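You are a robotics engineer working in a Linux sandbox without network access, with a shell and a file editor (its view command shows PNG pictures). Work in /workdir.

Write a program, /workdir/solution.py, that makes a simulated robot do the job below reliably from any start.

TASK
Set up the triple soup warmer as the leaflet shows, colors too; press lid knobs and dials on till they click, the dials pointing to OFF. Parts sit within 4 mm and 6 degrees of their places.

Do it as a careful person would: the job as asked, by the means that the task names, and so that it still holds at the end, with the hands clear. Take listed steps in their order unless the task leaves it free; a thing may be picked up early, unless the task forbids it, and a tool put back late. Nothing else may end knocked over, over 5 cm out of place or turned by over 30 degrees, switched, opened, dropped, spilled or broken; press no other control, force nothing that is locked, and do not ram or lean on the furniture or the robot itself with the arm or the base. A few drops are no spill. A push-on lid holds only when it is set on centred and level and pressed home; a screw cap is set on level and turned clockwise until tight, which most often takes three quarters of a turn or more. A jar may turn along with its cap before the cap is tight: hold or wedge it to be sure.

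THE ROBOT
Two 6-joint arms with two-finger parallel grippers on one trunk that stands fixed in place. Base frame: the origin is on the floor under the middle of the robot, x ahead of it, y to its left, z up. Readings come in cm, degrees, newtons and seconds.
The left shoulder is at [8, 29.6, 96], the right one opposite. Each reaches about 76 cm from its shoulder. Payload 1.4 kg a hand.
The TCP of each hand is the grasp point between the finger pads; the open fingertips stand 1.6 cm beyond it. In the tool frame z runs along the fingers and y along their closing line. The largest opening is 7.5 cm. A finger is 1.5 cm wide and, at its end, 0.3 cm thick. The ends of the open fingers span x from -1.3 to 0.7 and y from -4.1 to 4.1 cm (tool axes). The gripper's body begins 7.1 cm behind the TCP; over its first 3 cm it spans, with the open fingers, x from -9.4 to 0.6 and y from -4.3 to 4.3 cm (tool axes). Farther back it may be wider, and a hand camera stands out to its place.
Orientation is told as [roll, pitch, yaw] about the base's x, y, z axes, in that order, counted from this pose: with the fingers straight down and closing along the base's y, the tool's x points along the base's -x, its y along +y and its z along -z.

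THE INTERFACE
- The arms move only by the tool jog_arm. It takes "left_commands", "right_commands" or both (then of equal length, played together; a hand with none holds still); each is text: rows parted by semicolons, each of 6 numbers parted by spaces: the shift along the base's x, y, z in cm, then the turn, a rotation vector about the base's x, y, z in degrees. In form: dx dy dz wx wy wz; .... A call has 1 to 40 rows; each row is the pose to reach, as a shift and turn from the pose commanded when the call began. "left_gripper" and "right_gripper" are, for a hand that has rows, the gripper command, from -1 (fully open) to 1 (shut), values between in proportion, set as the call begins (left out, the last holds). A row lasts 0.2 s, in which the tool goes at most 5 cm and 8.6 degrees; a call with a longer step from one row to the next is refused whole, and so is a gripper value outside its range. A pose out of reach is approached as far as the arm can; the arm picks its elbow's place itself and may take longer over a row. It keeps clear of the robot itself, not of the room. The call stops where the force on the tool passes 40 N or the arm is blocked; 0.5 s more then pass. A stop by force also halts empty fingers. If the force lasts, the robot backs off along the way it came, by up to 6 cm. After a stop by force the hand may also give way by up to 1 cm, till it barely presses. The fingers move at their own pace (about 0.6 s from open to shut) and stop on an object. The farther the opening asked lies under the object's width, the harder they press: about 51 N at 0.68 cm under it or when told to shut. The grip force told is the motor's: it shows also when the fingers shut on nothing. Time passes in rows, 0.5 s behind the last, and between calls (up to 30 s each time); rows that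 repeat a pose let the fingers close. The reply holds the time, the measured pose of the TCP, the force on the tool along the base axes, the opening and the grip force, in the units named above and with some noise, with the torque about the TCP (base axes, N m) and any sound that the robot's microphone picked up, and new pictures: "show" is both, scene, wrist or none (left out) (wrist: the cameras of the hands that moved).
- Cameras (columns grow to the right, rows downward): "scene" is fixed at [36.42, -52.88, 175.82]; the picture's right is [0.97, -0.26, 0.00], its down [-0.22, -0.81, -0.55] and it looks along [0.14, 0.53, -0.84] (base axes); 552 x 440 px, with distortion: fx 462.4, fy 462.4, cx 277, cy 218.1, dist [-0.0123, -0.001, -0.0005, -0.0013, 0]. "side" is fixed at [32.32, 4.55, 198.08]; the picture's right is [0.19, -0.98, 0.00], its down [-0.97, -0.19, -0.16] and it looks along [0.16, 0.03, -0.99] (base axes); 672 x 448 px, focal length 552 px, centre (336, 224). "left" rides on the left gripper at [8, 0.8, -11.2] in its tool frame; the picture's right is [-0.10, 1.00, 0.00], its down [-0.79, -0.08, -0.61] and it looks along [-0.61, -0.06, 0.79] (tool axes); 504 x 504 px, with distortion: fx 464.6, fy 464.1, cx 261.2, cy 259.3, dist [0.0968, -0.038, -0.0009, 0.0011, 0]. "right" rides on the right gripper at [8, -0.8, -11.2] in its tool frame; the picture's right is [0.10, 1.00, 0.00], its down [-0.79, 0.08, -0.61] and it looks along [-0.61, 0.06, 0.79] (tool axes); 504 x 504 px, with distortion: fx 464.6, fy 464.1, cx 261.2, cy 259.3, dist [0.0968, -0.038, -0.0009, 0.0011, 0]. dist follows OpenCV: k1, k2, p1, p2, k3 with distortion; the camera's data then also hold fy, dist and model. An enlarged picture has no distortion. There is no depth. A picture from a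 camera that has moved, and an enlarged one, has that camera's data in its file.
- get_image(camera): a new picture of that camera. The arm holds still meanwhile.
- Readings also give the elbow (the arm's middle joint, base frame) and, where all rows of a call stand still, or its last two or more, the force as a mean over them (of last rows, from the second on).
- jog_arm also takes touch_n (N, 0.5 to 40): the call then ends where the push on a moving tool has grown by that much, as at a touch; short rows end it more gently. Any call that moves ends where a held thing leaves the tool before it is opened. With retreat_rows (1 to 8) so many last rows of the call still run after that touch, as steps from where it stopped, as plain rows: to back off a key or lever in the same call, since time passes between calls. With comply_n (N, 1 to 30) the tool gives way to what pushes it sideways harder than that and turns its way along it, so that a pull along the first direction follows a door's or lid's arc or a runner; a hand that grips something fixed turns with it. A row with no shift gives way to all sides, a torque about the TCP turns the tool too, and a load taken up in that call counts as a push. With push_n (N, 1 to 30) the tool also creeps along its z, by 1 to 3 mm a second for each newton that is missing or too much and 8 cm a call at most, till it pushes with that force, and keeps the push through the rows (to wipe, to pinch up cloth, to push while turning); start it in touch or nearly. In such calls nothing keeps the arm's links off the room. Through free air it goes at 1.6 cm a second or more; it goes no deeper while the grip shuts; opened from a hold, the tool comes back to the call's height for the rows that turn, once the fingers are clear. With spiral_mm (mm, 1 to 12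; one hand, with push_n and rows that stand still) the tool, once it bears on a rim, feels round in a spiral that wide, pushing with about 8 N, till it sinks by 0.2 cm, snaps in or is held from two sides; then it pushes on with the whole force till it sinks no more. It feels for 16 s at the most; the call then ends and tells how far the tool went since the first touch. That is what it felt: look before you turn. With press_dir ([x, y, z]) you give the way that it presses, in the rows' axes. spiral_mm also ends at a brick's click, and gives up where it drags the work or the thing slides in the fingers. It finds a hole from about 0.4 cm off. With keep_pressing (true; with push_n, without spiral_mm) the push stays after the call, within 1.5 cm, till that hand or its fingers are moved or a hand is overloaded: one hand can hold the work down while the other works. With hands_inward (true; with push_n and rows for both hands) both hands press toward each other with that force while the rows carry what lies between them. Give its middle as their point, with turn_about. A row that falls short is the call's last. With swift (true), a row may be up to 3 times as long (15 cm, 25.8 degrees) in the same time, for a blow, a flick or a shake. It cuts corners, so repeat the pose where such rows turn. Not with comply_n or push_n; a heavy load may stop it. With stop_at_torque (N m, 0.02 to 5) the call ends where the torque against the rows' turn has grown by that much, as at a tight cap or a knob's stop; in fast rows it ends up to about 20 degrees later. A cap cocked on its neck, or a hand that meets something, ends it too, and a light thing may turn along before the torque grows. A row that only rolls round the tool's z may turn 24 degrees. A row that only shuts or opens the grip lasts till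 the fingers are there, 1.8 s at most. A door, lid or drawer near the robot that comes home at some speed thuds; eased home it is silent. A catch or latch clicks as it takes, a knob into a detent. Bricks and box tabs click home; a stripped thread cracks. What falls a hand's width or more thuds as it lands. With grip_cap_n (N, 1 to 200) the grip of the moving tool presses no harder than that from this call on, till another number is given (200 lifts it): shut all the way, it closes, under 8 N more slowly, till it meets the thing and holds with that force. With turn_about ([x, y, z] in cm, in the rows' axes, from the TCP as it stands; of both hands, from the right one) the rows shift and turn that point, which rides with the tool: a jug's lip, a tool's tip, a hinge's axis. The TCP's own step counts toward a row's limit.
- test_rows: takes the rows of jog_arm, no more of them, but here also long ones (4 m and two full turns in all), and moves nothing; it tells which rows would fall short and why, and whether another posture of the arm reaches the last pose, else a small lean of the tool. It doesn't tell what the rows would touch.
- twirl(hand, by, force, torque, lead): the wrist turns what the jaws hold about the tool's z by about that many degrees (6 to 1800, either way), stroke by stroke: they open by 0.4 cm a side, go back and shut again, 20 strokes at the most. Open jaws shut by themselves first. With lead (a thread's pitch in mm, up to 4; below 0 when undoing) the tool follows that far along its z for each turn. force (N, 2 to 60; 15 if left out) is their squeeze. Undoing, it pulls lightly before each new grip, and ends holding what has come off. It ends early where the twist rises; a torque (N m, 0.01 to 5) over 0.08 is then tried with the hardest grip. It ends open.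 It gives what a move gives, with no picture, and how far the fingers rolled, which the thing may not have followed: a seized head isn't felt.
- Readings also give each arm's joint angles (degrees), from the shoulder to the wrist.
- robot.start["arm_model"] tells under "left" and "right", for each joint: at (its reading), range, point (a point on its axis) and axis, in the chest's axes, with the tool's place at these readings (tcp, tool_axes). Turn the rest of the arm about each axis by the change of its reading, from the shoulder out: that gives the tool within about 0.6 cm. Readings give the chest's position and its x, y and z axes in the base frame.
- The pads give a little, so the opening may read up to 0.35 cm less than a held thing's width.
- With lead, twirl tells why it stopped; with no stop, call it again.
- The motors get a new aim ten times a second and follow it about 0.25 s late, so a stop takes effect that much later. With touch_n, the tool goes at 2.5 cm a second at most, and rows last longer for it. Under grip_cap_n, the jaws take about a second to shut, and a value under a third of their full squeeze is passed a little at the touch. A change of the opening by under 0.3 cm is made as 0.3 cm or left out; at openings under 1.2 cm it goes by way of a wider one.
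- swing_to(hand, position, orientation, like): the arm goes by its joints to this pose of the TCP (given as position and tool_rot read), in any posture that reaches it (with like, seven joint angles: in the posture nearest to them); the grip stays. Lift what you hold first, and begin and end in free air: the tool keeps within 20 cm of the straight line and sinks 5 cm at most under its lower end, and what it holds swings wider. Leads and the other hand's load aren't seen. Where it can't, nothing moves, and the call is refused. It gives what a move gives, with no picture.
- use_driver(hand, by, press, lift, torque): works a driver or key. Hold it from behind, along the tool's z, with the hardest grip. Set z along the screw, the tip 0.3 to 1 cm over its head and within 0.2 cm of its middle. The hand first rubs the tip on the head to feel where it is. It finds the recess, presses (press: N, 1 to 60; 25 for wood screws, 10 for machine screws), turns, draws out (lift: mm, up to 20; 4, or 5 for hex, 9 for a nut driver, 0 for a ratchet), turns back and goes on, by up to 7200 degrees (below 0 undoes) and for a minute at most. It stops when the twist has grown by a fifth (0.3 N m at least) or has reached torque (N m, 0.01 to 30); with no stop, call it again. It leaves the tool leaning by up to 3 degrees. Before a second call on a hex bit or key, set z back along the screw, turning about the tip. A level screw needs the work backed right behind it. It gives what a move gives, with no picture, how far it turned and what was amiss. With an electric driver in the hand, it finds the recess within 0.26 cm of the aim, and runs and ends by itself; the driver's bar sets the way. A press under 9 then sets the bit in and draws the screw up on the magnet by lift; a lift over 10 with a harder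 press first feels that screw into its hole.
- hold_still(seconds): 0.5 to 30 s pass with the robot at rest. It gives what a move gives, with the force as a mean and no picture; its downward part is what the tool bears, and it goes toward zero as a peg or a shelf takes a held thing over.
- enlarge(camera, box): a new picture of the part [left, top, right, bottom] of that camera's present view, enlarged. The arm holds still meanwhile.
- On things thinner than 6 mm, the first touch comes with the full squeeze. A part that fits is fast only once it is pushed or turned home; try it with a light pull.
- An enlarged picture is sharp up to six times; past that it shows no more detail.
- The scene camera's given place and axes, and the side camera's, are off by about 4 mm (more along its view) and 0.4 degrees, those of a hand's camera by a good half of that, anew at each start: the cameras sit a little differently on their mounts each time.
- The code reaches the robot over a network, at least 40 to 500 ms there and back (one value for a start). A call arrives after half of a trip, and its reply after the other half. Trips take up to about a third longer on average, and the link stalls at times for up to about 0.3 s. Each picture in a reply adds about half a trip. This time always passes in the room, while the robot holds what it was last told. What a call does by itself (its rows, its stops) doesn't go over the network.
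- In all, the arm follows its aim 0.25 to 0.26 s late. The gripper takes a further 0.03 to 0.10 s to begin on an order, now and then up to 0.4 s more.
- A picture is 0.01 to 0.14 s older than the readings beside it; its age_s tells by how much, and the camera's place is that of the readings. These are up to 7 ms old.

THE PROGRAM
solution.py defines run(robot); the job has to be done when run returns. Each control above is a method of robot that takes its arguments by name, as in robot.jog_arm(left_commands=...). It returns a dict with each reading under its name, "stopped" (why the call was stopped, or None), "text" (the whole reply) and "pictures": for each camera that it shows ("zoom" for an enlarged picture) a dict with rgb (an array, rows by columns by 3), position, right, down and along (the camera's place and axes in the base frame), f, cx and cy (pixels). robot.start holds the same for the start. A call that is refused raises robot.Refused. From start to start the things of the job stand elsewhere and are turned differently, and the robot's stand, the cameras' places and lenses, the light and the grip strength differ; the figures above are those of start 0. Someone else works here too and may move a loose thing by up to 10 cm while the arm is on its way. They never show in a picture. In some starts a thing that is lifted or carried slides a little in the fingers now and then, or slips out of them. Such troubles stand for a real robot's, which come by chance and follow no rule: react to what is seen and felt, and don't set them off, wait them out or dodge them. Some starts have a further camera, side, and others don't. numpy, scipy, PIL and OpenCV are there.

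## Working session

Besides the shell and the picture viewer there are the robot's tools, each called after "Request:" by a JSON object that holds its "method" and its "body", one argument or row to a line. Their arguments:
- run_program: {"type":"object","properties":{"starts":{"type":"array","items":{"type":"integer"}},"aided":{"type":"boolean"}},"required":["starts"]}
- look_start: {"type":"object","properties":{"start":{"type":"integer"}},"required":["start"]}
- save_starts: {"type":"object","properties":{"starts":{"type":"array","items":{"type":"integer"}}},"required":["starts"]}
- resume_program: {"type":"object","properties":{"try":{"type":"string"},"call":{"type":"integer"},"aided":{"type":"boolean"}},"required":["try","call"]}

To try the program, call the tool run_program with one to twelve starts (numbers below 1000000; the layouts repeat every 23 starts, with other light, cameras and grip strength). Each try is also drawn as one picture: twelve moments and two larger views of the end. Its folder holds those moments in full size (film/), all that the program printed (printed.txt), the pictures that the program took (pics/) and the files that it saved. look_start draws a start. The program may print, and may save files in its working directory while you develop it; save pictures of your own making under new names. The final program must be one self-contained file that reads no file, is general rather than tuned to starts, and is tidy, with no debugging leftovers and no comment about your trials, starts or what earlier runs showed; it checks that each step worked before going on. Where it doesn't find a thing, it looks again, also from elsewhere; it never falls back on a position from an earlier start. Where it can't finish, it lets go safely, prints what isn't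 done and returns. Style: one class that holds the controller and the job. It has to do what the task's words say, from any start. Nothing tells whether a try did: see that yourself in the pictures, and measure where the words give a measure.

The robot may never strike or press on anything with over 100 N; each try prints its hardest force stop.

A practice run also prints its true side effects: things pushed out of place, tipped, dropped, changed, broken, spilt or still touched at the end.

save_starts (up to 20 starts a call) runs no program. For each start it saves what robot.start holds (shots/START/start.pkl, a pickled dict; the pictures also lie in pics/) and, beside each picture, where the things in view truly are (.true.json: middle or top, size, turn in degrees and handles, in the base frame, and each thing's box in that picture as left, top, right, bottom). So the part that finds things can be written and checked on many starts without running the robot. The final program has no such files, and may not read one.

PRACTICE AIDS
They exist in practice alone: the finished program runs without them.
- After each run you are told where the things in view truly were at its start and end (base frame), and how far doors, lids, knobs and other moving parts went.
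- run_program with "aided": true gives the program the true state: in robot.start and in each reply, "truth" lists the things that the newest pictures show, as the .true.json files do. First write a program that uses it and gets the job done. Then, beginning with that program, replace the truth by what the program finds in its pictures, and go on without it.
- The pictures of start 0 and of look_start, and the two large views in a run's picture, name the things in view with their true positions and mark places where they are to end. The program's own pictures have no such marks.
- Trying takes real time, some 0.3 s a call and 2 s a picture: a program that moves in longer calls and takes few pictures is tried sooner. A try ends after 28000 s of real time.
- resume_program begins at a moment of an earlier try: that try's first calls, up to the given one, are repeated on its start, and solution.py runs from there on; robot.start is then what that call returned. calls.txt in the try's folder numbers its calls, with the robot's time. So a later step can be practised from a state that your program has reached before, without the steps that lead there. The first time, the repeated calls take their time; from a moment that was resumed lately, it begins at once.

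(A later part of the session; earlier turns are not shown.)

View /workdir/runs/003_start0/film.png

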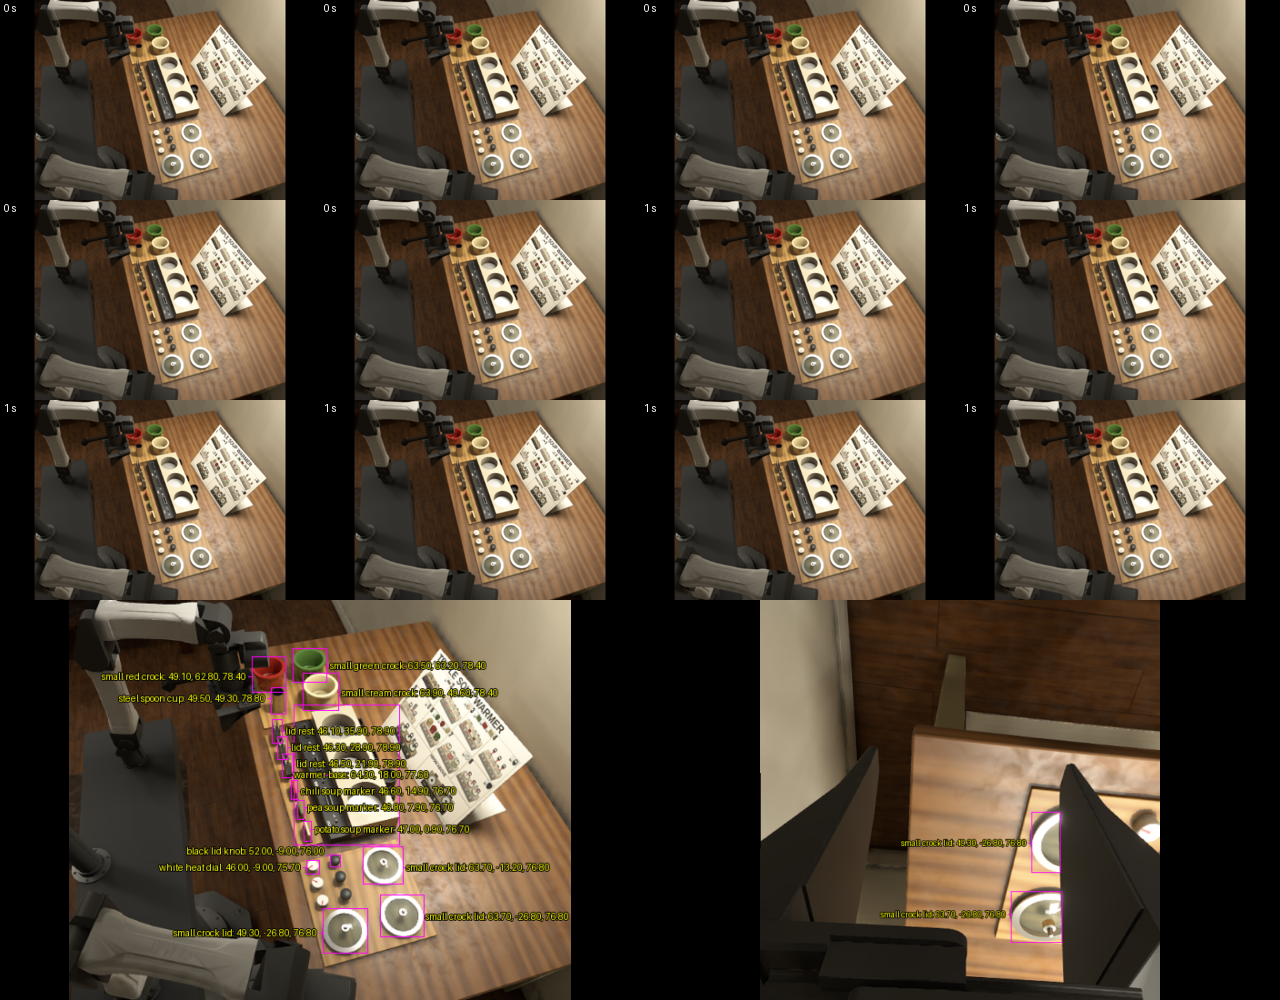

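View /workdir/runs/003_start0/pics/001_zoom.png

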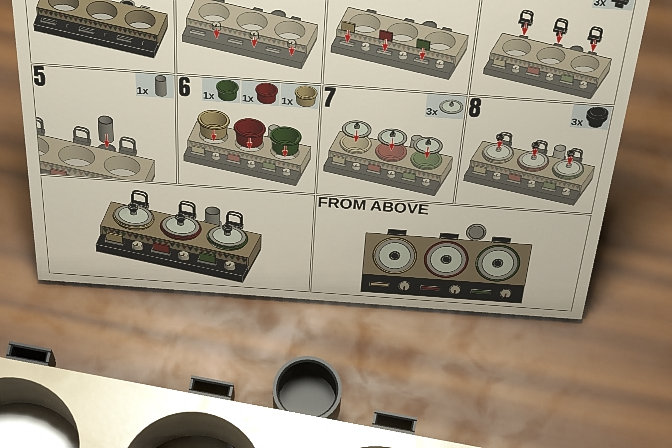

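View /workdir/runs/003_start0/pics/002_zoom.png

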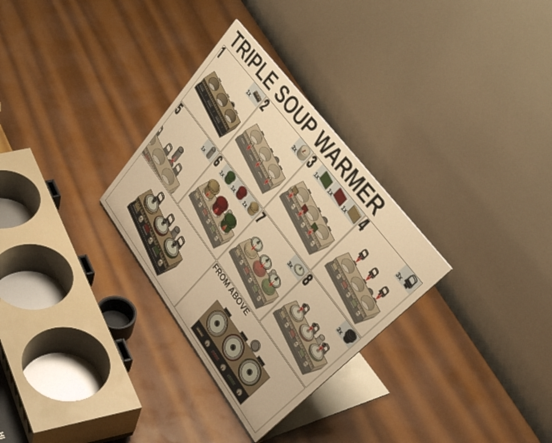

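View /workdir/runs/003_start0/pics/003_zoom.png

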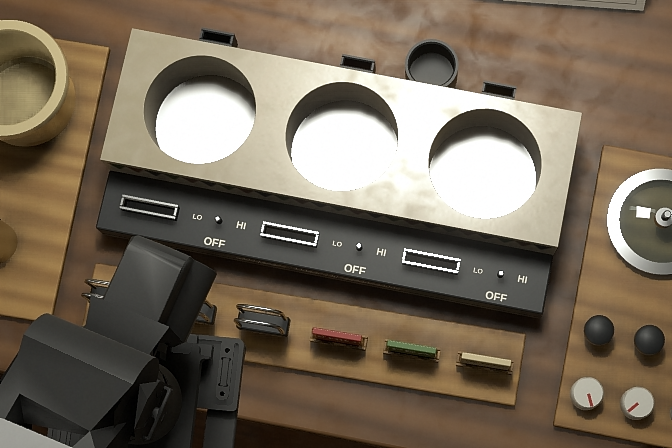

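View /workdir/runs/003_start0/pics/004_zoom.png

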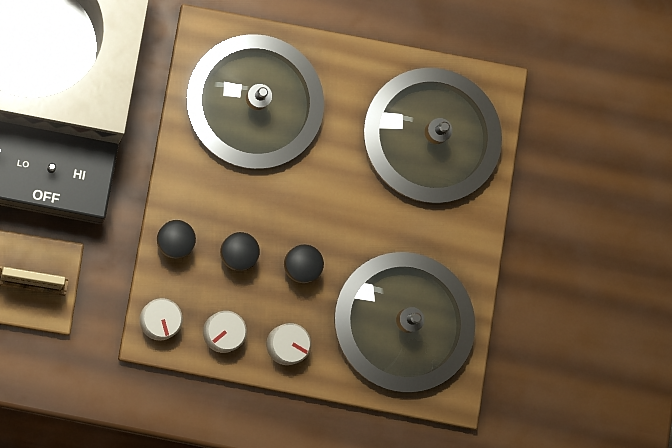

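View /workdir/runs/003_start0/pics/007_zoom.png

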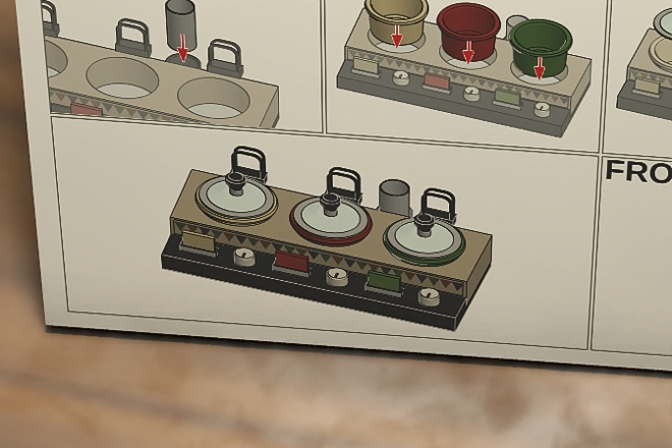

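View /workdir/runs/003_start0/pics/008_zoom.png

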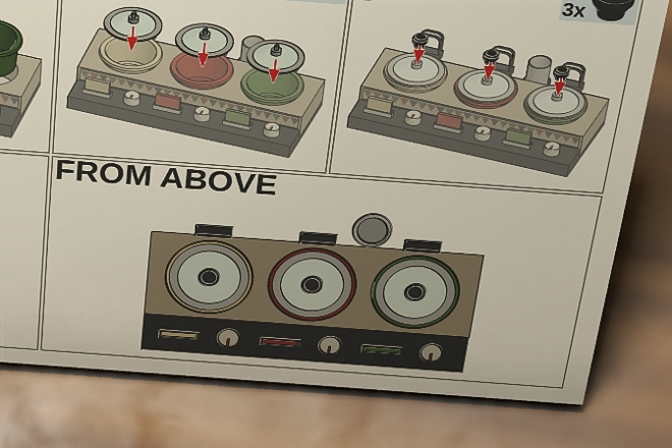

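View /workdir/runs/003_start0/pics/010_zoom.png

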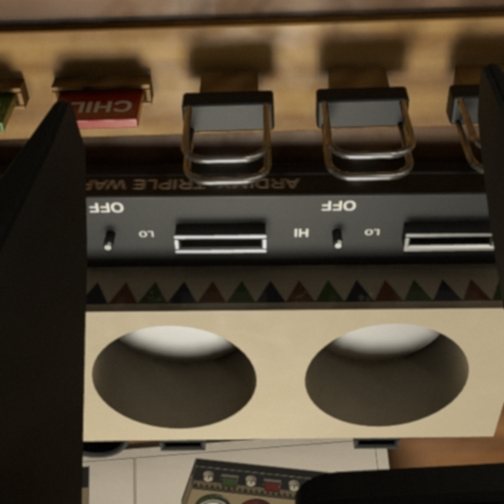

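```bash
cd /workdir; cat > dev/mont.py <<'E'
import pickle,numpy as np,cv2,json,glob
S={}
for s in range(23):
    d=pickle.load(open(f'shots/{s}/start.pkl','rb'))
    S[s]=d
    p=d['pictures']
    print(s,[(k,p[k]['rgb'].shape[:2],p[k]['position'].round(0).tolist(),p[k]['f']) for k in p if k in('scene','side')],d['left_position'],d['right_position'],d['chest position'])
for cam in('scene','side'):
  for part,rng in enumerate([range(0,6),range(6,12),range(12,18),range(18,23)]):
    ims=[]
    for s in rng:
        p=S[s]['pictures'].get(cam)
        im=np.zeros((448,672,3),np.uint8)
        if p is not None:
            r=p['rgb'][:448,:672]; im[:r.shape[0],:r.shape[1]]=r
        cv2.putText(im,str(s),(5,25),0,1,(255,255,0),2)
        ims.append(im if cam=='side' else im[:,:560])
    while len(ims)<6: ims.append(ims[0]*0)
    m=np.vstack([np.hstack(ims[:3]),np.hstack(ims[3:])])
    cv2.imwrite(f'v/{cam}{part}.png',m[:,:,::-1])
E
python3 dev/mont.py; python3 - <<'E'
import json,glob
for s in range(23):
    T={}
    for f in glob.glob(f'/workdir/shots/{s}/pics/*.true.json'):
        for t in json.load(open(f))['things']:
            T[(t['name'],tuple(t['centre']))]=t
    print('---',s,len(T))
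    print('; '.join(f"{k[0].replace('small ','').replace(' soup','')} {k[1][0]},{k[1][1]},{k[1][2]} y{t['yaw']:.0f}" for k,t in sorted(T.items())))
    if s>7: break
E
```

```text
0 [('scene', (440, 552), [36.0, -53.0, 176.0], 462.4), ('side', (448, 672), [32.0, 5.0, 198.0], 552.4)] [31.64, 23.91, 101.83] [28.06, -43.25, 100.79] [-0.0, -0.0, 96.02]
1 [('scene', (440, 552), [34.0, 95.0, 157.0], 485.2), ('side', (448, 672), [32.0, 36.0, 195.0], 577.7)] [29.0, 16.92, 98.38] [28.29, -43.48, 98.23] [0.01, -0.02, 96.0]
2 [('scene', (440, 552), [3.0, -31.0, 176.0], 518.5), ('side', (448, 672), [41.0, 12.0, 200.0], 497.4)] [23.72, 49.23, 102.74] [28.39, -43.15, 98.12] [0.0, 0.0, 96.0]
3 [('scene', (440, 552), [47.0, -60.0, 173.0], 475.8), ('side', (448, 672), [60.0, -3.0, 201.0], 444.2)] [23.71, 49.24, 98.28] [28.24, -43.1, 98.25] [0.01, 0.01, 96.03]
4 [('scene', (440, 552), [24.0, 84.0, 170.0], 495.8), ('side', (448, 672), [27.0, 22.0, 194.0], 573.8)] [24.05, 48.72, 98.19] [31.21, -12.46, 98.46] [-0.01, -0.01, 96.01]
5 [('scene', (440, 552), [44.0, 104.0, 151.0], 469.4), ('side', (448, 672), [32.0, 34.0, 192.0], 563.6)] [23.87, 49.01, 98.25] [31.52, -11.77, 98.51] [-0.02, 0.0, 95.99]
6 [('scene', (440, 552), [31.0, -59.0, 169.0], 505.6), ('side', (448, 672), [34.0, -3.0, 199.0], 486.9)] [32.05, 23.7, 98.42] [28.2, -43.1, 98.29] [0.01, -0.0, 96.0]
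7 [('scene', (440, 552), [26.0, -51.0, 176.0], 489.5), ('side', (448, 672), [18.0, 12.0, 197.0], 483.4)] [23.44, 49.53, 98.28] [28.72, -42.91, 102.01] [-0.01, 0.0, 96.0]
8 [('scene', (440, 552), [93.0, -61.0, 160.0], 551.2), ('side', (448, 672), [32.0, 14.0, 200.0], 482.8)] [23.53, 49.07, 102.87] [28.43, -43.59, 98.3] [-0.0, 0.01, 96.0]
9 [('scene', (440, 552), [33.0, -48.0, 180.0], 452.8), ('side', (448, 672), [65.0, 22.0, 201.0], 457.8)] [29.39, 15.49, 98.43] [27.98, -43.48, 98.15] [-0.01, 0.01, 95.99]
10 [('scene', (440, 552), [24.0, -46.0, 180.0], 475.9), ('side', (448, 672), [13.0, 13.0, 195.0], 479.0)] [23.64, 49.3, 98.37] [28.48, -43.26, 102.36] [-0.0, -0.0, 96.0]
11 [('scene', (440, 552), [41.0, 107.0, 146.0], 490.7), ('side', (448, 672), [19.0, 18.0, 195.0], 493.0)] [23.77, 49.31, 98.29] [27.9, -43.2, 98.38] [0.01, 0.01, 96.0]
12 [('scene', (440, 552), [41.0, -57.0, 173.0], 459.4), ('side', (448, 672), [14.0, -13.0, 229.0], 615.4)] [32.44, 22.78, 98.42] [28.03, -43.33, 98.02] [0.01, 0.0, 96.0]
13 [('scene', (440, 552), [22.0, 92.0, 165.0], 494.4), ('side', (448, 672), [19.0, -2.0, 196.0], 490.5)] [23.91, 49.04, 98.43] [28.42, -43.58, 98.27] [0.01, 0.02, 96.01]
14 [('scene', (440, 552), [101.0, -41.0, 171.0], 561.5), ('side', (448, 672), [30.0, -16.0, 194.0], 484.5)] [34.21, 24.89, 98.44] [27.98, -43.6, 98.14] [0.0, 0.01, 95.99]
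15 [('scene', (440, 552), [24.0, 133.0, 164.0], 580.6), ('side', (448, 672), [16.0, 14.0, 194.0], 493.6)] [33.87, 20.65, 98.41] [28.24, -43.1, 98.13] [-0.02, 0.01, 96.0]
16 [('scene', (440, 552), [86.0, -63.0, 161.0], 534.5), ('side', (448, 672), [24.0, 18.0, 198.0], 483.7)] [23.89, 49.01, 98.32] [27.92, -43.51, 98.17] [-0.0, -0.0, 96.01]
17 [('scene', (440, 552), [42.0, -51.0, 179.0], 444.0), ('side', (448, 672), [65.0, 15.0, 202.0], 537.2)] [29.2, 16.99, 101.68] [28.48, -42.97, 102.0] [0.01, -0.0, 96.01]
18 [('scene', (440, 552), [10.0, 91.0, 207.0], 580.6), ('side', (448, 672), [-4.0, 16.0, 225.0], 615.4)] [23.99, 48.95, 98.51] [27.85, -43.38, 98.19] [-0.01, -0.0, 96.0]
19 [('scene', (440, 552), [39.0, 94.0, 165.0], 454.9), ('side', (448, 672), [30.0, 25.0, 198.0], 502.2)] [29.23, 16.05, 98.46] [28.04, -42.95, 97.98] [0.01, 0.0, 95.99]
20 [('scene', (440, 552), [94.0, -43.0, 176.0], 550.8), ('side', (448, 672), [32.0, -20.0, 194.0], 458.8)] [32.07, 22.93, 101.55] [27.95, -43.62, 98.15] [-0.0, -0.01, 96.0]
21 [('scene', (440, 552), [43.0, -59.0, 173.0], 468.0), ('side', (448, 672), [36.0, -5.0, 200.0], 476.7)] [29.71, 15.63, 98.43] [28.07, -43.55, 98.18] [-0.0, 0.0, 95.98]
22 [('scene', (440, 552), [45.0, 99.0, 159.0], 479.2), ('side', (448, 672), [72.0, 9.0, 199.0], 510.8)] [34.08, 20.58, 98.45] [28.17, -43.4, 98.1] [0.0, -0.0, 96.01]
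--- 0 16
black lid knob 52.0,-9.0,76.0 y-90; chili marker 46.6,14.9,76.7 y-88; lid rest 46.1,35.9,78.9 y-88; lid rest 46.3,28.9,78.9 y-88; lid rest 46.5,21.9,78.9 y-88; pea marker 46.8,7.9,76.7 y-88; potato marker 47.0,0.9,76.7 y-88; cream crock 63.9,49.6,78.4 y-88; crock lid 49.3,-26.8,76.8 y-90; crock lid 63.7,-26.8,76.8 y-90; crock lid 63.7,-13.2,76.8 y-90; green crock 63.5,63.2,78.4 y-88; red crock 49.1,62.8,78.4 y-88; steel spoon cup 49.5,49.3,78.8 y-88; warmer base 64.3,18.0,77.6 y-90; white heat dial 46.0,-9.0,75.7 y-65
--- 1 16
black lid knob 52.0,-9.0,76.0 y-90; chili marker 45.4,14.9,76.7 y-87; lid rest 44.3,35.9,78.9 y-87; lid rest 44.7,28.9,78.9 y-87; lid rest 45.0,21.9,78.9 y-87; pea marker 45.7,7.9,76.7 y-87; potato marker 46.1,0.9,76.7 y-87; cream crock 64.7,48.3,78.4 y-90; crock lid 49.3,-26.8,76.8 y-90; crock lid 63.7,-26.8,76.8 y-90; crock lid 63.7,-13.2,76.8 y-90; green crock 64.7,61.9,78.4 y-90; red crock 50.3,61.9,78.4 y-90; steel spoon cup 50.3,48.3,78.8 y-90; warmer base 64.3,18.0,77.6 y-90; white heat dial 46.0,-9.0,75.7 y-65
--- 2 16
black lid knob 53.0,-8.7,76.0 y-90; chili marker 46.2,15.4,76.7 y-91; lid rest 46.3,22.4,78.9 y-91; lid rest 46.4,29.4,78.9 y-91; lid rest 46.5,36.4,78.9 y-91; pea marker 46.1,8.4,76.7 y-91; potato marker 45.9,1.4,76.7 y-91; cream crock 65.5,49.3,78.4 y-88; crock lid 50.3,-26.5,76.8 y-90; crock lid 64.7,-26.5,76.8 y-90; crock lid 64.7,-12.9,76.8 y-90; green crock 65.1,62.9,78.4 y-88; red crock 50.7,62.5,78.4 y-88; steel spoon cup 51.1,48.9,78.8 y-88; warmer base 64.4,18.4,77.6 y-89; white heat dial 47.0,-8.7,75.7 y-65
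--- 3 16
black lid knob 52.0,-9.0,76.0 y-90; chili marker 45.7,14.3,76.7 y-94; lid rest 46.2,21.3,78.9 y-94; lid rest 46.6,28.3,78.9 y-94; lid rest 47.1,35.2,78.9 y-94; pea marker 45.2,7.3,76.7 y-94; potato marker 44.8,0.3,76.7 y-94; cream crock 63.7,50.6,78.4 y-100; crock lid 49.3,-26.8,76.8 y-90; crock lid 63.7,-26.8,76.8 y-90; crock lid 63.7,-13.2,76.8 y-90; green crock 66.1,64.0,78.4 y-100; red crock 51.9,66.5,78.4 y-100; steel spoon cup 49.5,53.2,78.8 y-100; warmer base 64.5,19.5,77.6 y-90; white heat dial 46.0,-9.0,75.7 y-65
--- 4 16
black lid knob 52.0,-9.0,76.0 y-90; chili marker 44.9,12.9,76.7 y-90; lid rest 44.9,19.9,78.9 y-90; lid rest 44.9,26.9,78.9 y-90; lid rest 44.9,33.9,78.9 y-90; pea marker 44.9,5.9,76.7 y-90; potato marker 44.9,-1.1,76.7 y-90; cream crock 69.9,52.6,78.4 y-77; crock lid 49.3,-26.8,76.8 y-90; crock lid 63.7,-26.8,76.8 y-90; crock lid 63.7,-13.2,76.8 y-90; green crock 66.9,65.9,78.4 y-77; red crock 52.8,62.7,78.4 y-77; steel spoon cup 55.9,49.4,78.8 y-77; warmer base 64.8,17.8,77.6 y-88; white heat dial 46.0,-9.0,75.7 y-65
--- 5 16
black lid knob 52.0,-8.4,76.0 y-92; chili marker 44.8,13.9,76.7 y-90; lid rest 44.8,20.8,78.9 y-90; lid rest 44.9,27.8,78.9 y-90; lid rest 44.9,34.8,78.9 y-90; pea marker 44.7,6.9,76.7 y-90; potato marker 44.7,-0.1,76.7 y-90; cream crock 64.1,53.1,78.4 y-82; crock lid 48.6,-26.1,76.8 y-92; crock lid 63.0,-26.7,76.8 y-92; crock lid 63.5,-13.1,76.8 y-92; green crock 62.2,66.6,78.4 y-82; red crock 47.9,64.5,78.4 y-82; steel spoon cup 49.9,51.1,78.8 y-82; warmer base 64.3,18.0,77.6 y-90; white heat dial 46.0,-8.2,75.7 y-67
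--- 6 16
black lid knob 52.0,-9.0,76.0 y-90; chili marker 46.1,16.0,76.7 y-85; lid rest 44.4,36.9,78.9 y-85; lid rest 45.0,29.9,78.9 y-85; lid rest 45.5,22.9,78.9 y-85; pea marker 46.7,9.0,76.7 y-85; potato marker 47.2,2.0,76.7 y-85; cream crock 64.9,53.9,78.4 y-80; crock lid 49.3,-26.8,76.8 y-90; crock lid 63.7,-26.8,76.8 y-90; crock lid 63.7,-13.2,76.8 y-90; green crock 62.5,67.3,78.4 y-80; red crock 48.3,64.7,78.4 y-80; steel spoon cup 50.8,51.3,78.8 y-80; warmer base 64.8,17.6,77.6 y-91; white heat dial 46.0,-9.0,75.7 y-65
--- 7 16
black lid knob 52.0,-9.0,76.0 y-90; chili marker 44.7,16.4,76.7 y-90; lid rest 44.8,23.4,78.9 y-90; lid rest 44.8,30.4,78.9 y-90; lid rest 44.8,37.4,78.9 y-90; pea marker 44.7,9.4,76.7 y-90; potato marker 44.7,2.4,76.7 y-90; cream crock 66.1,55.0,78.4 y-79; crock lid 49.3,-26.8,76.8 y-90; crock lid 63.7,-26.8,76.8 y-90; crock lid 63.7,-13.2,76.8 y-90; green crock 63.6,68.4,78.4 y-79; red crock 49.4,65.7,78.4 y-79; steel spoon cup 51.9,52.4,78.8 y-79; warmer base 64.8,18.8,77.6 y-92; white heat dial 46.0,-9.0,75.7 y-65
--- 8 16
black lid knob 52.0,-9.0,76.0 y-90; chili marker 46.0,15.3,76.7 y-90; lid rest 46.0,22.3,78.9 y-90; lid rest 46.1,29.3,78.9 y-90; lid rest 46.1,36.3,78.9 y-90; pea marker 45.9,8.3,76.7 y-90; potato marker 45.9,1.3,76.7 y-90; cream crock 66.2,52.7,78.4 y-82; crock lid 49.3,-26.8,76.8 y-90; crock lid 63.7,-26.8,76.8 y-90; crock lid 63.7,-13.2,76.8 y-90; green crock 64.4,66.2,78.4 y-82; red crock 50.1,64.3,78.4 y-82; steel spoon cup 51.9,50.9,78.8 y-82; warmer base 64.7,17.3,77.6 y-89; white heat dial 46.0,-9.0,75.7 y-65
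```

View /workdir/v/scene0.png

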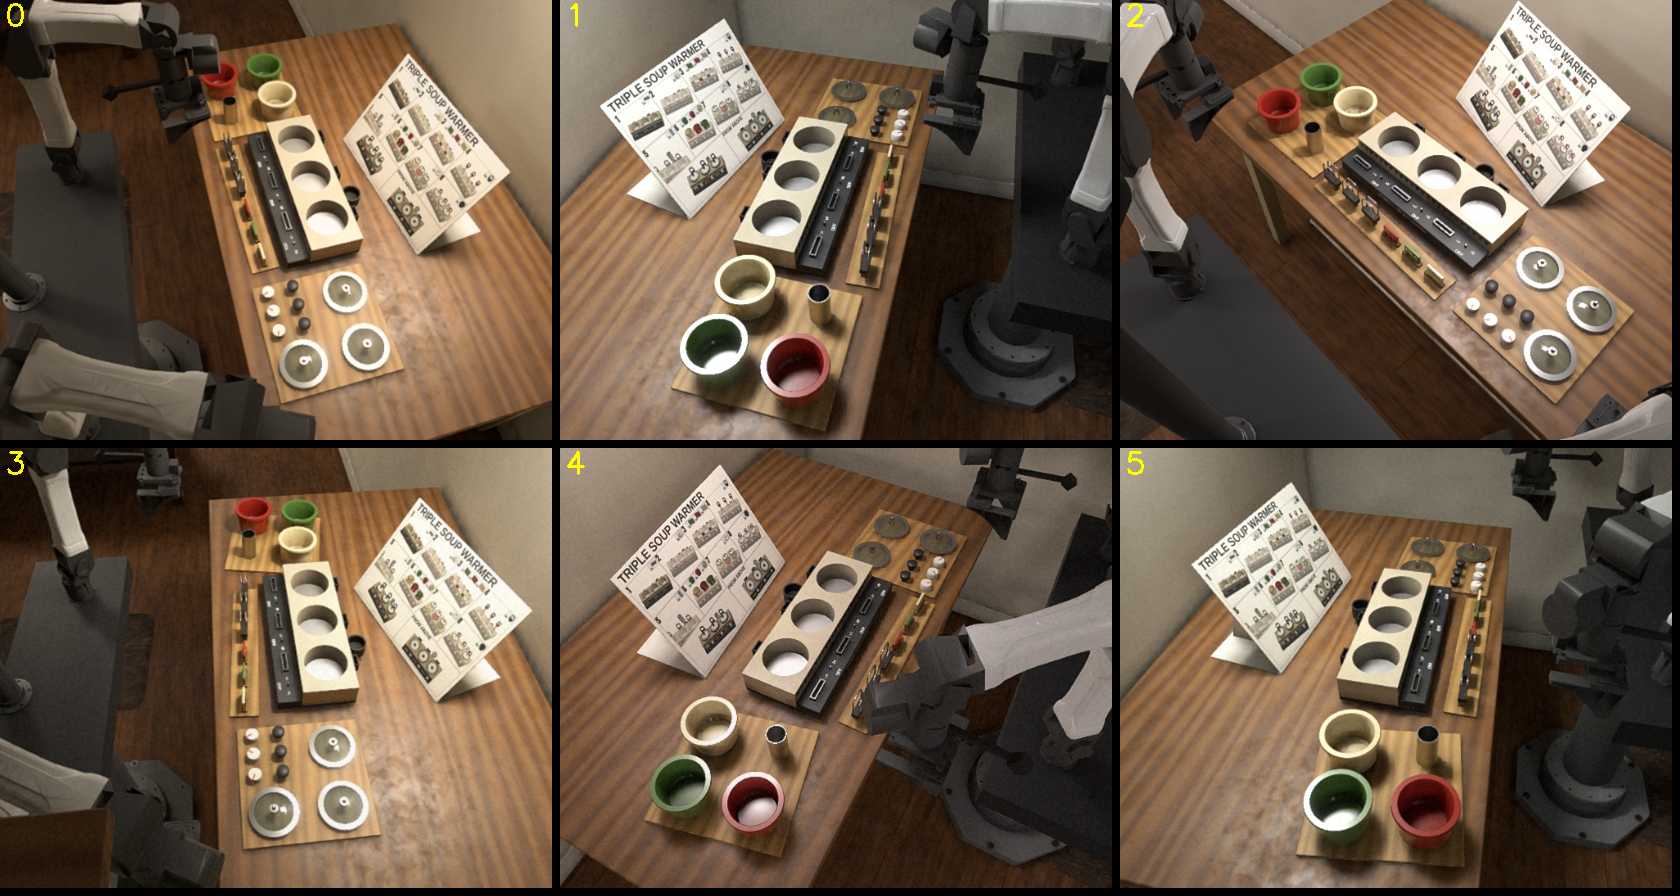

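View /workdir/v/side1.png

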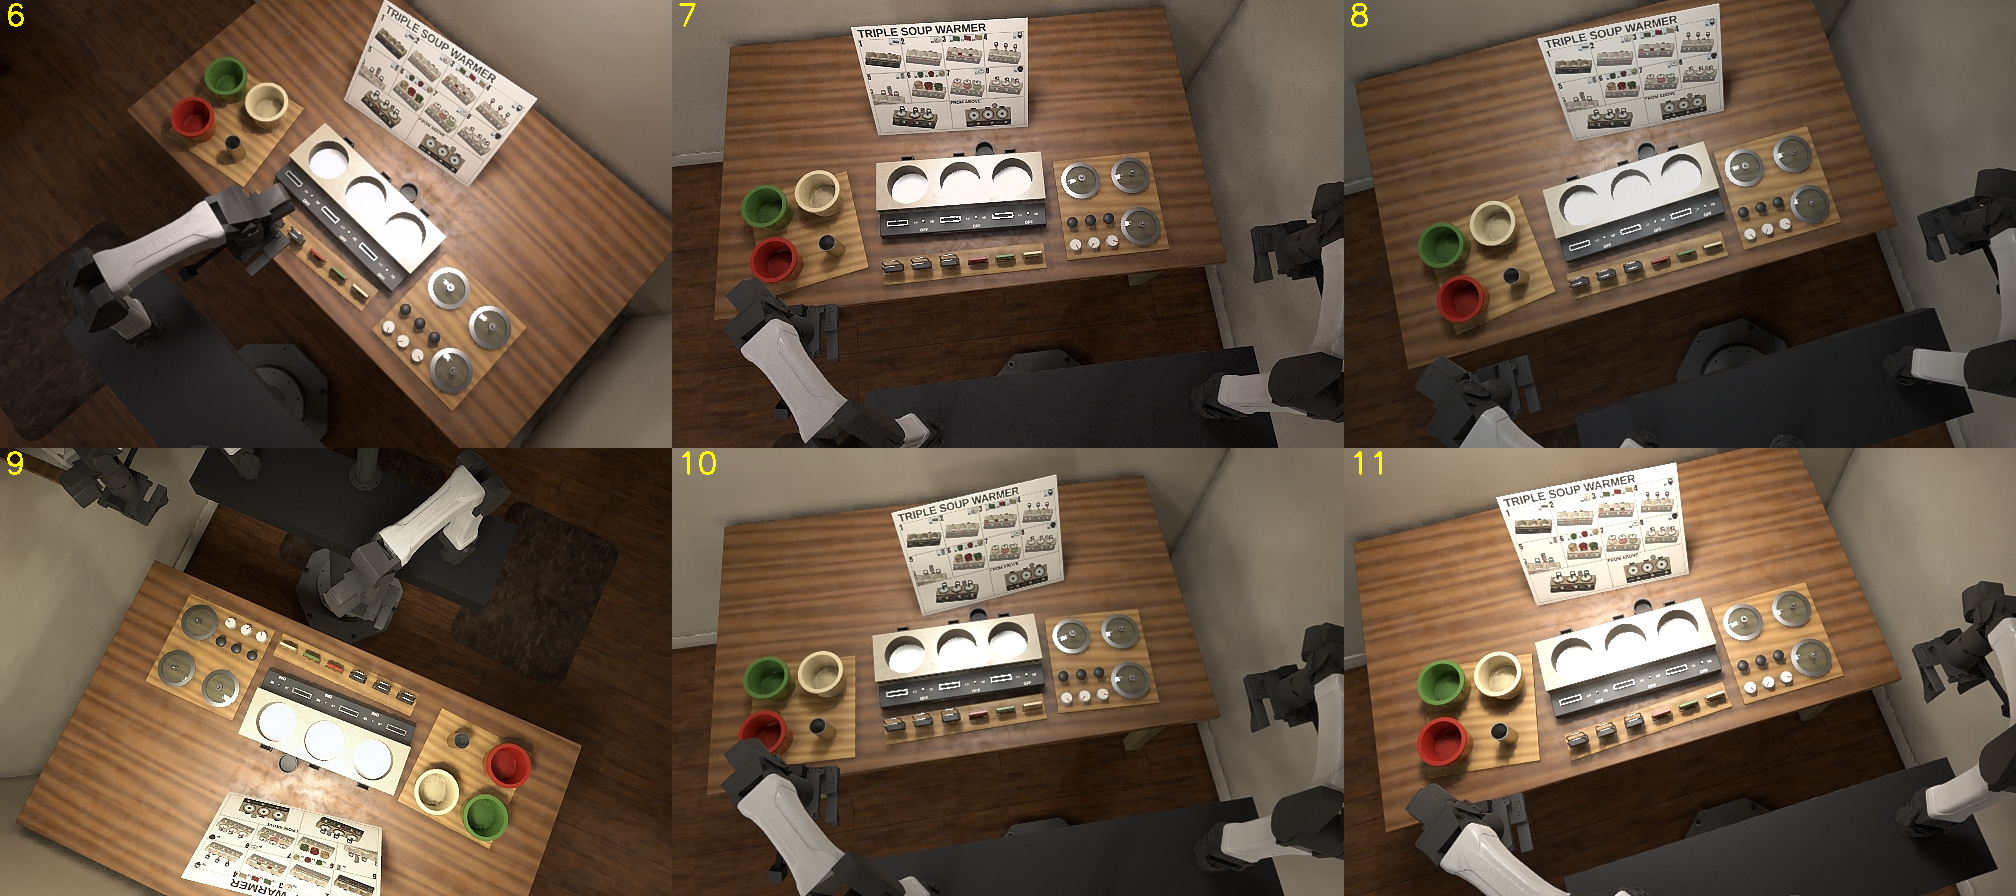

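View /workdir/v/scene2.png

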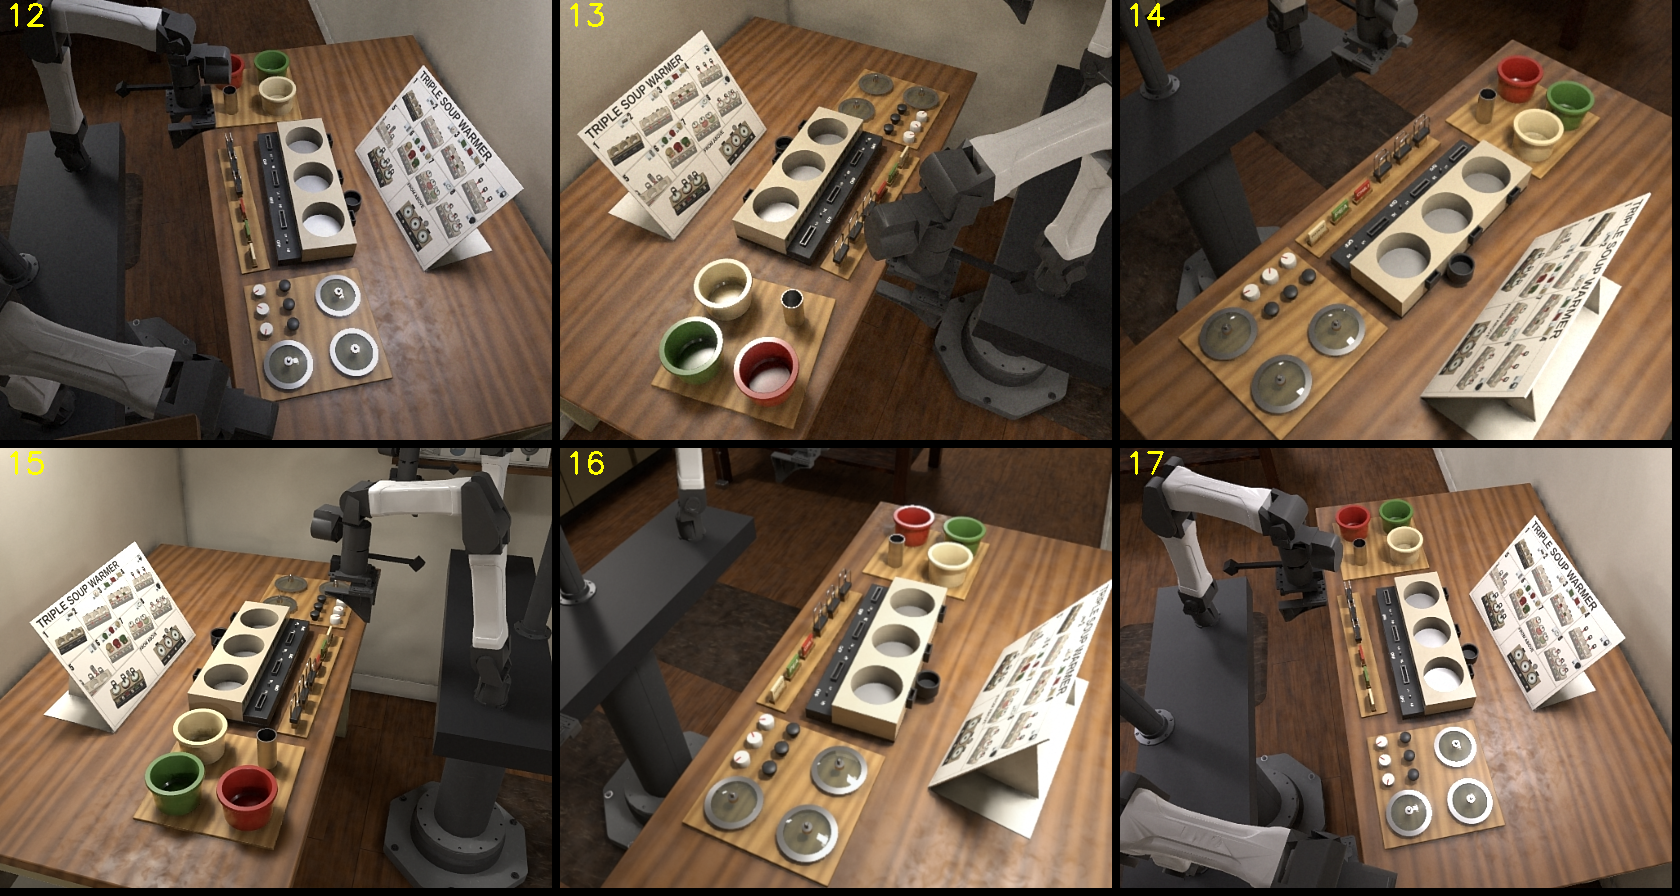

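```bash
cd /workdir; python3 - <<'E'
import json,glob
for s in range(23):
    T={}
    for f in glob.glob(f'/workdir/shots/{s}/pics/*.true.json'):
        for t in json.load(open(f))['things']:
            T[(t['name'],tuple(t['centre']))]=t
    def g(n):
        l=[t for k,t in T.items() if k[0]==n]
        return f"{l[0]['centre']} {l[0]['yaw']:.0f}" if l else None
    print(s,len(T),'base',g('warmer base'),'chili',g('chili soup marker'),'cup',g('steel spoon cup'),'knob',g('black lid knob'),'green',g('small green crock'), set(k[0] for k in T)-{'warmer base','chili soup marker','pea soup marker','potato soup marker','steel spoon cup','black lid knob','white heat dial','lid rest','small crock lid','small green crock','small red crock','small cream crock'})
E
```

```text
0 16 base [64.3, 18.0, 77.6] -90 chili [46.6, 14.9, 76.7] -88 cup [49.5, 49.3, 78.8] -88 knob [52.0, -9.0, 76.0] -90 green [63.5, 63.2, 78.4] -88 set()
1 16 base [64.3, 18.0, 77.6] -90 chili [45.4, 14.9, 76.7] -87 cup [50.3, 48.3, 78.8] -90 knob [52.0, -9.0, 76.0] -90 green [64.7, 61.9, 78.4] -90 set()
2 16 base [64.4, 18.4, 77.6] -89 chili [46.2, 15.4, 76.7] -91 cup [51.1, 48.9, 78.8] -88 knob [53.0, -8.7, 76.0] -90 green [65.1, 62.9, 78.4] -88 set()
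3 16 base [64.5, 19.5, 77.6] -90 chili [45.7, 14.3, 76.7] -94 cup [49.5, 53.2, 78.8] -100 knob [52.0, -9.0, 76.0] -90 green [66.1, 64.0, 78.4] -100 set()
4 16 base [64.8, 17.8, 77.6] -88 chili [44.9, 12.9, 76.7] -90 cup [55.9, 49.4, 78.8] -77 knob [52.0, -9.0, 76.0] -90 green [66.9, 65.9, 78.4] -77 set()
5 16 base [64.3, 18.0, 77.6] -90 chili [44.8, 13.9, 76.7] -90 cup [49.9, 51.1, 78.8] -82 knob [52.0, -8.4, 76.0] -92 green [62.2, 66.6, 78.4] -82 set()
6 16 base [64.8, 17.6, 77.6] -91 chili [46.1, 16.0, 76.7] -85 cup [50.8, 51.3, 78.8] -80 knob [52.0, -9.0, 76.0] -90 green [62.5, 67.3, 78.4] -80 set()
7 16 base [64.8, 18.8, 77.6] -92 chili [44.7, 16.4, 76.7] -90 cup [51.9, 52.4, 78.8] -79 knob [52.0, -9.0, 76.0] -90 green [63.6, 68.4, 78.4] -79 set()
8 16 base [64.7, 17.3, 77.6] -89 chili [46.0, 15.3, 76.7] -90 cup [51.9, 50.9, 78.8] -82 knob [52.0, -9.0, 76.0] -90 green [64.4, 66.2, 78.4] -82 set()
9 16 base [64.8, 18.9, 77.6] -87 chili [45.9, 13.2, 76.7] -90 cup [50.9, 51.0, 78.8] -93 knob [52.0, -9.0, 76.0] -90 green [66.1, 63.7, 78.4] -93 set()
10 16 base [64.3, 18.0, 77.6] -90 chili [46.9, 14.8, 76.7] -89 cup [48.2, 53.4, 78.8] -92 knob [54.0, -8.7, 76.0] -92 green [63.2, 66.4, 78.4] -92 set()
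11 16 base [64.3, 18.0, 77.6] -90 chili [45.8, 14.2, 76.7] -88 cup [51.2, 51.5, 78.8] -98 knob [52.0, -9.0, 76.0] -90 green [67.3, 63.1, 78.4] -98 set()
12 16 base [64.5, 18.2, 77.6] -93 chili [45.6, 14.4, 76.7] -88 cup [47.6, 54.3, 78.8] -93 knob [52.0, -9.0, 76.0] -90 green [62.7, 67.2, 78.4] -93 set()
13 16 base [64.3, 18.0, 77.6] -90 chili [45.7, 14.5, 76.7] -93 cup [49.4, 52.1, 78.8] -81 knob [52.5, -8.5, 76.0] -92 green [61.7, 67.7, 78.4] -81 set()
14 16 base [64.3, 18.0, 77.6] -90 chili [45.4, 13.2, 76.7] -88 cup [51.0, 50.9, 78.8] -91 knob [52.0, -9.0, 76.0] -90 green [65.7, 64.2, 78.4] -91 set()
15 16 base [64.3, 18.0, 77.6] -90 chili [46.0, 15.5, 76.7] -91 cup [49.4, 49.8, 78.8] -89 knob [52.0, -9.0, 76.0] -90 green [63.6, 63.6, 78.4] -89 set()
16 16 base [64.3, 18.3, 77.6] -87 chili [45.8, 13.2, 76.7] -91 cup [53.0, 52.9, 78.8] -91 knob [53.1, -8.6, 76.0] -90 green [67.7, 66.1, 78.4] -91 set()
17 16 base [64.3, 18.0, 77.6] -90 chili [44.9, 16.8, 76.7] -88 cup [49.9, 53.8, 78.8] -89 knob [52.0, -9.0, 76.0] -90 green [64.0, 67.7, 78.4] -89 set()
18 16 base [64.3, 18.0, 77.6] -90 chili [45.9, 13.9, 76.7] -90 cup [48.4, 53.0, 78.8] -90 knob [52.0, -9.0, 76.0] -90 green [62.8, 66.6, 78.4] -90 set()
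19 16 base [64.3, 18.0, 77.6] -90 chili [45.1, 14.7, 76.7] -90 cup [48.8, 53.2, 78.8] -92 knob [52.7, -8.7, 76.0] -94 green [63.8, 66.2, 78.4] -92 set()
20 16 base [64.3, 18.3, 77.6] -93 chili [45.5, 12.9, 76.7] -90 cup [48.6, 52.9, 78.8] -96 knob [52.0, -9.0, 76.0] -90 green [64.3, 65.0, 78.4] -96 set()
21 16 base [64.2, 16.9, 77.6] -90 chili [45.2, 14.4, 76.7] -88 cup [54.7, 50.0, 78.8] -77 knob [52.0, -9.0, 76.0] -90 green [65.7, 66.5, 78.4] -77 set()
22 16 base [64.7, 17.3, 77.6] -90 chili [45.9, 15.2, 76.7] -88 cup [50.6, 49.3, 78.8] -83 knob [53.3, -8.9, 76.0] -91 green [63.4, 64.5, 78.4] -83 set()
```

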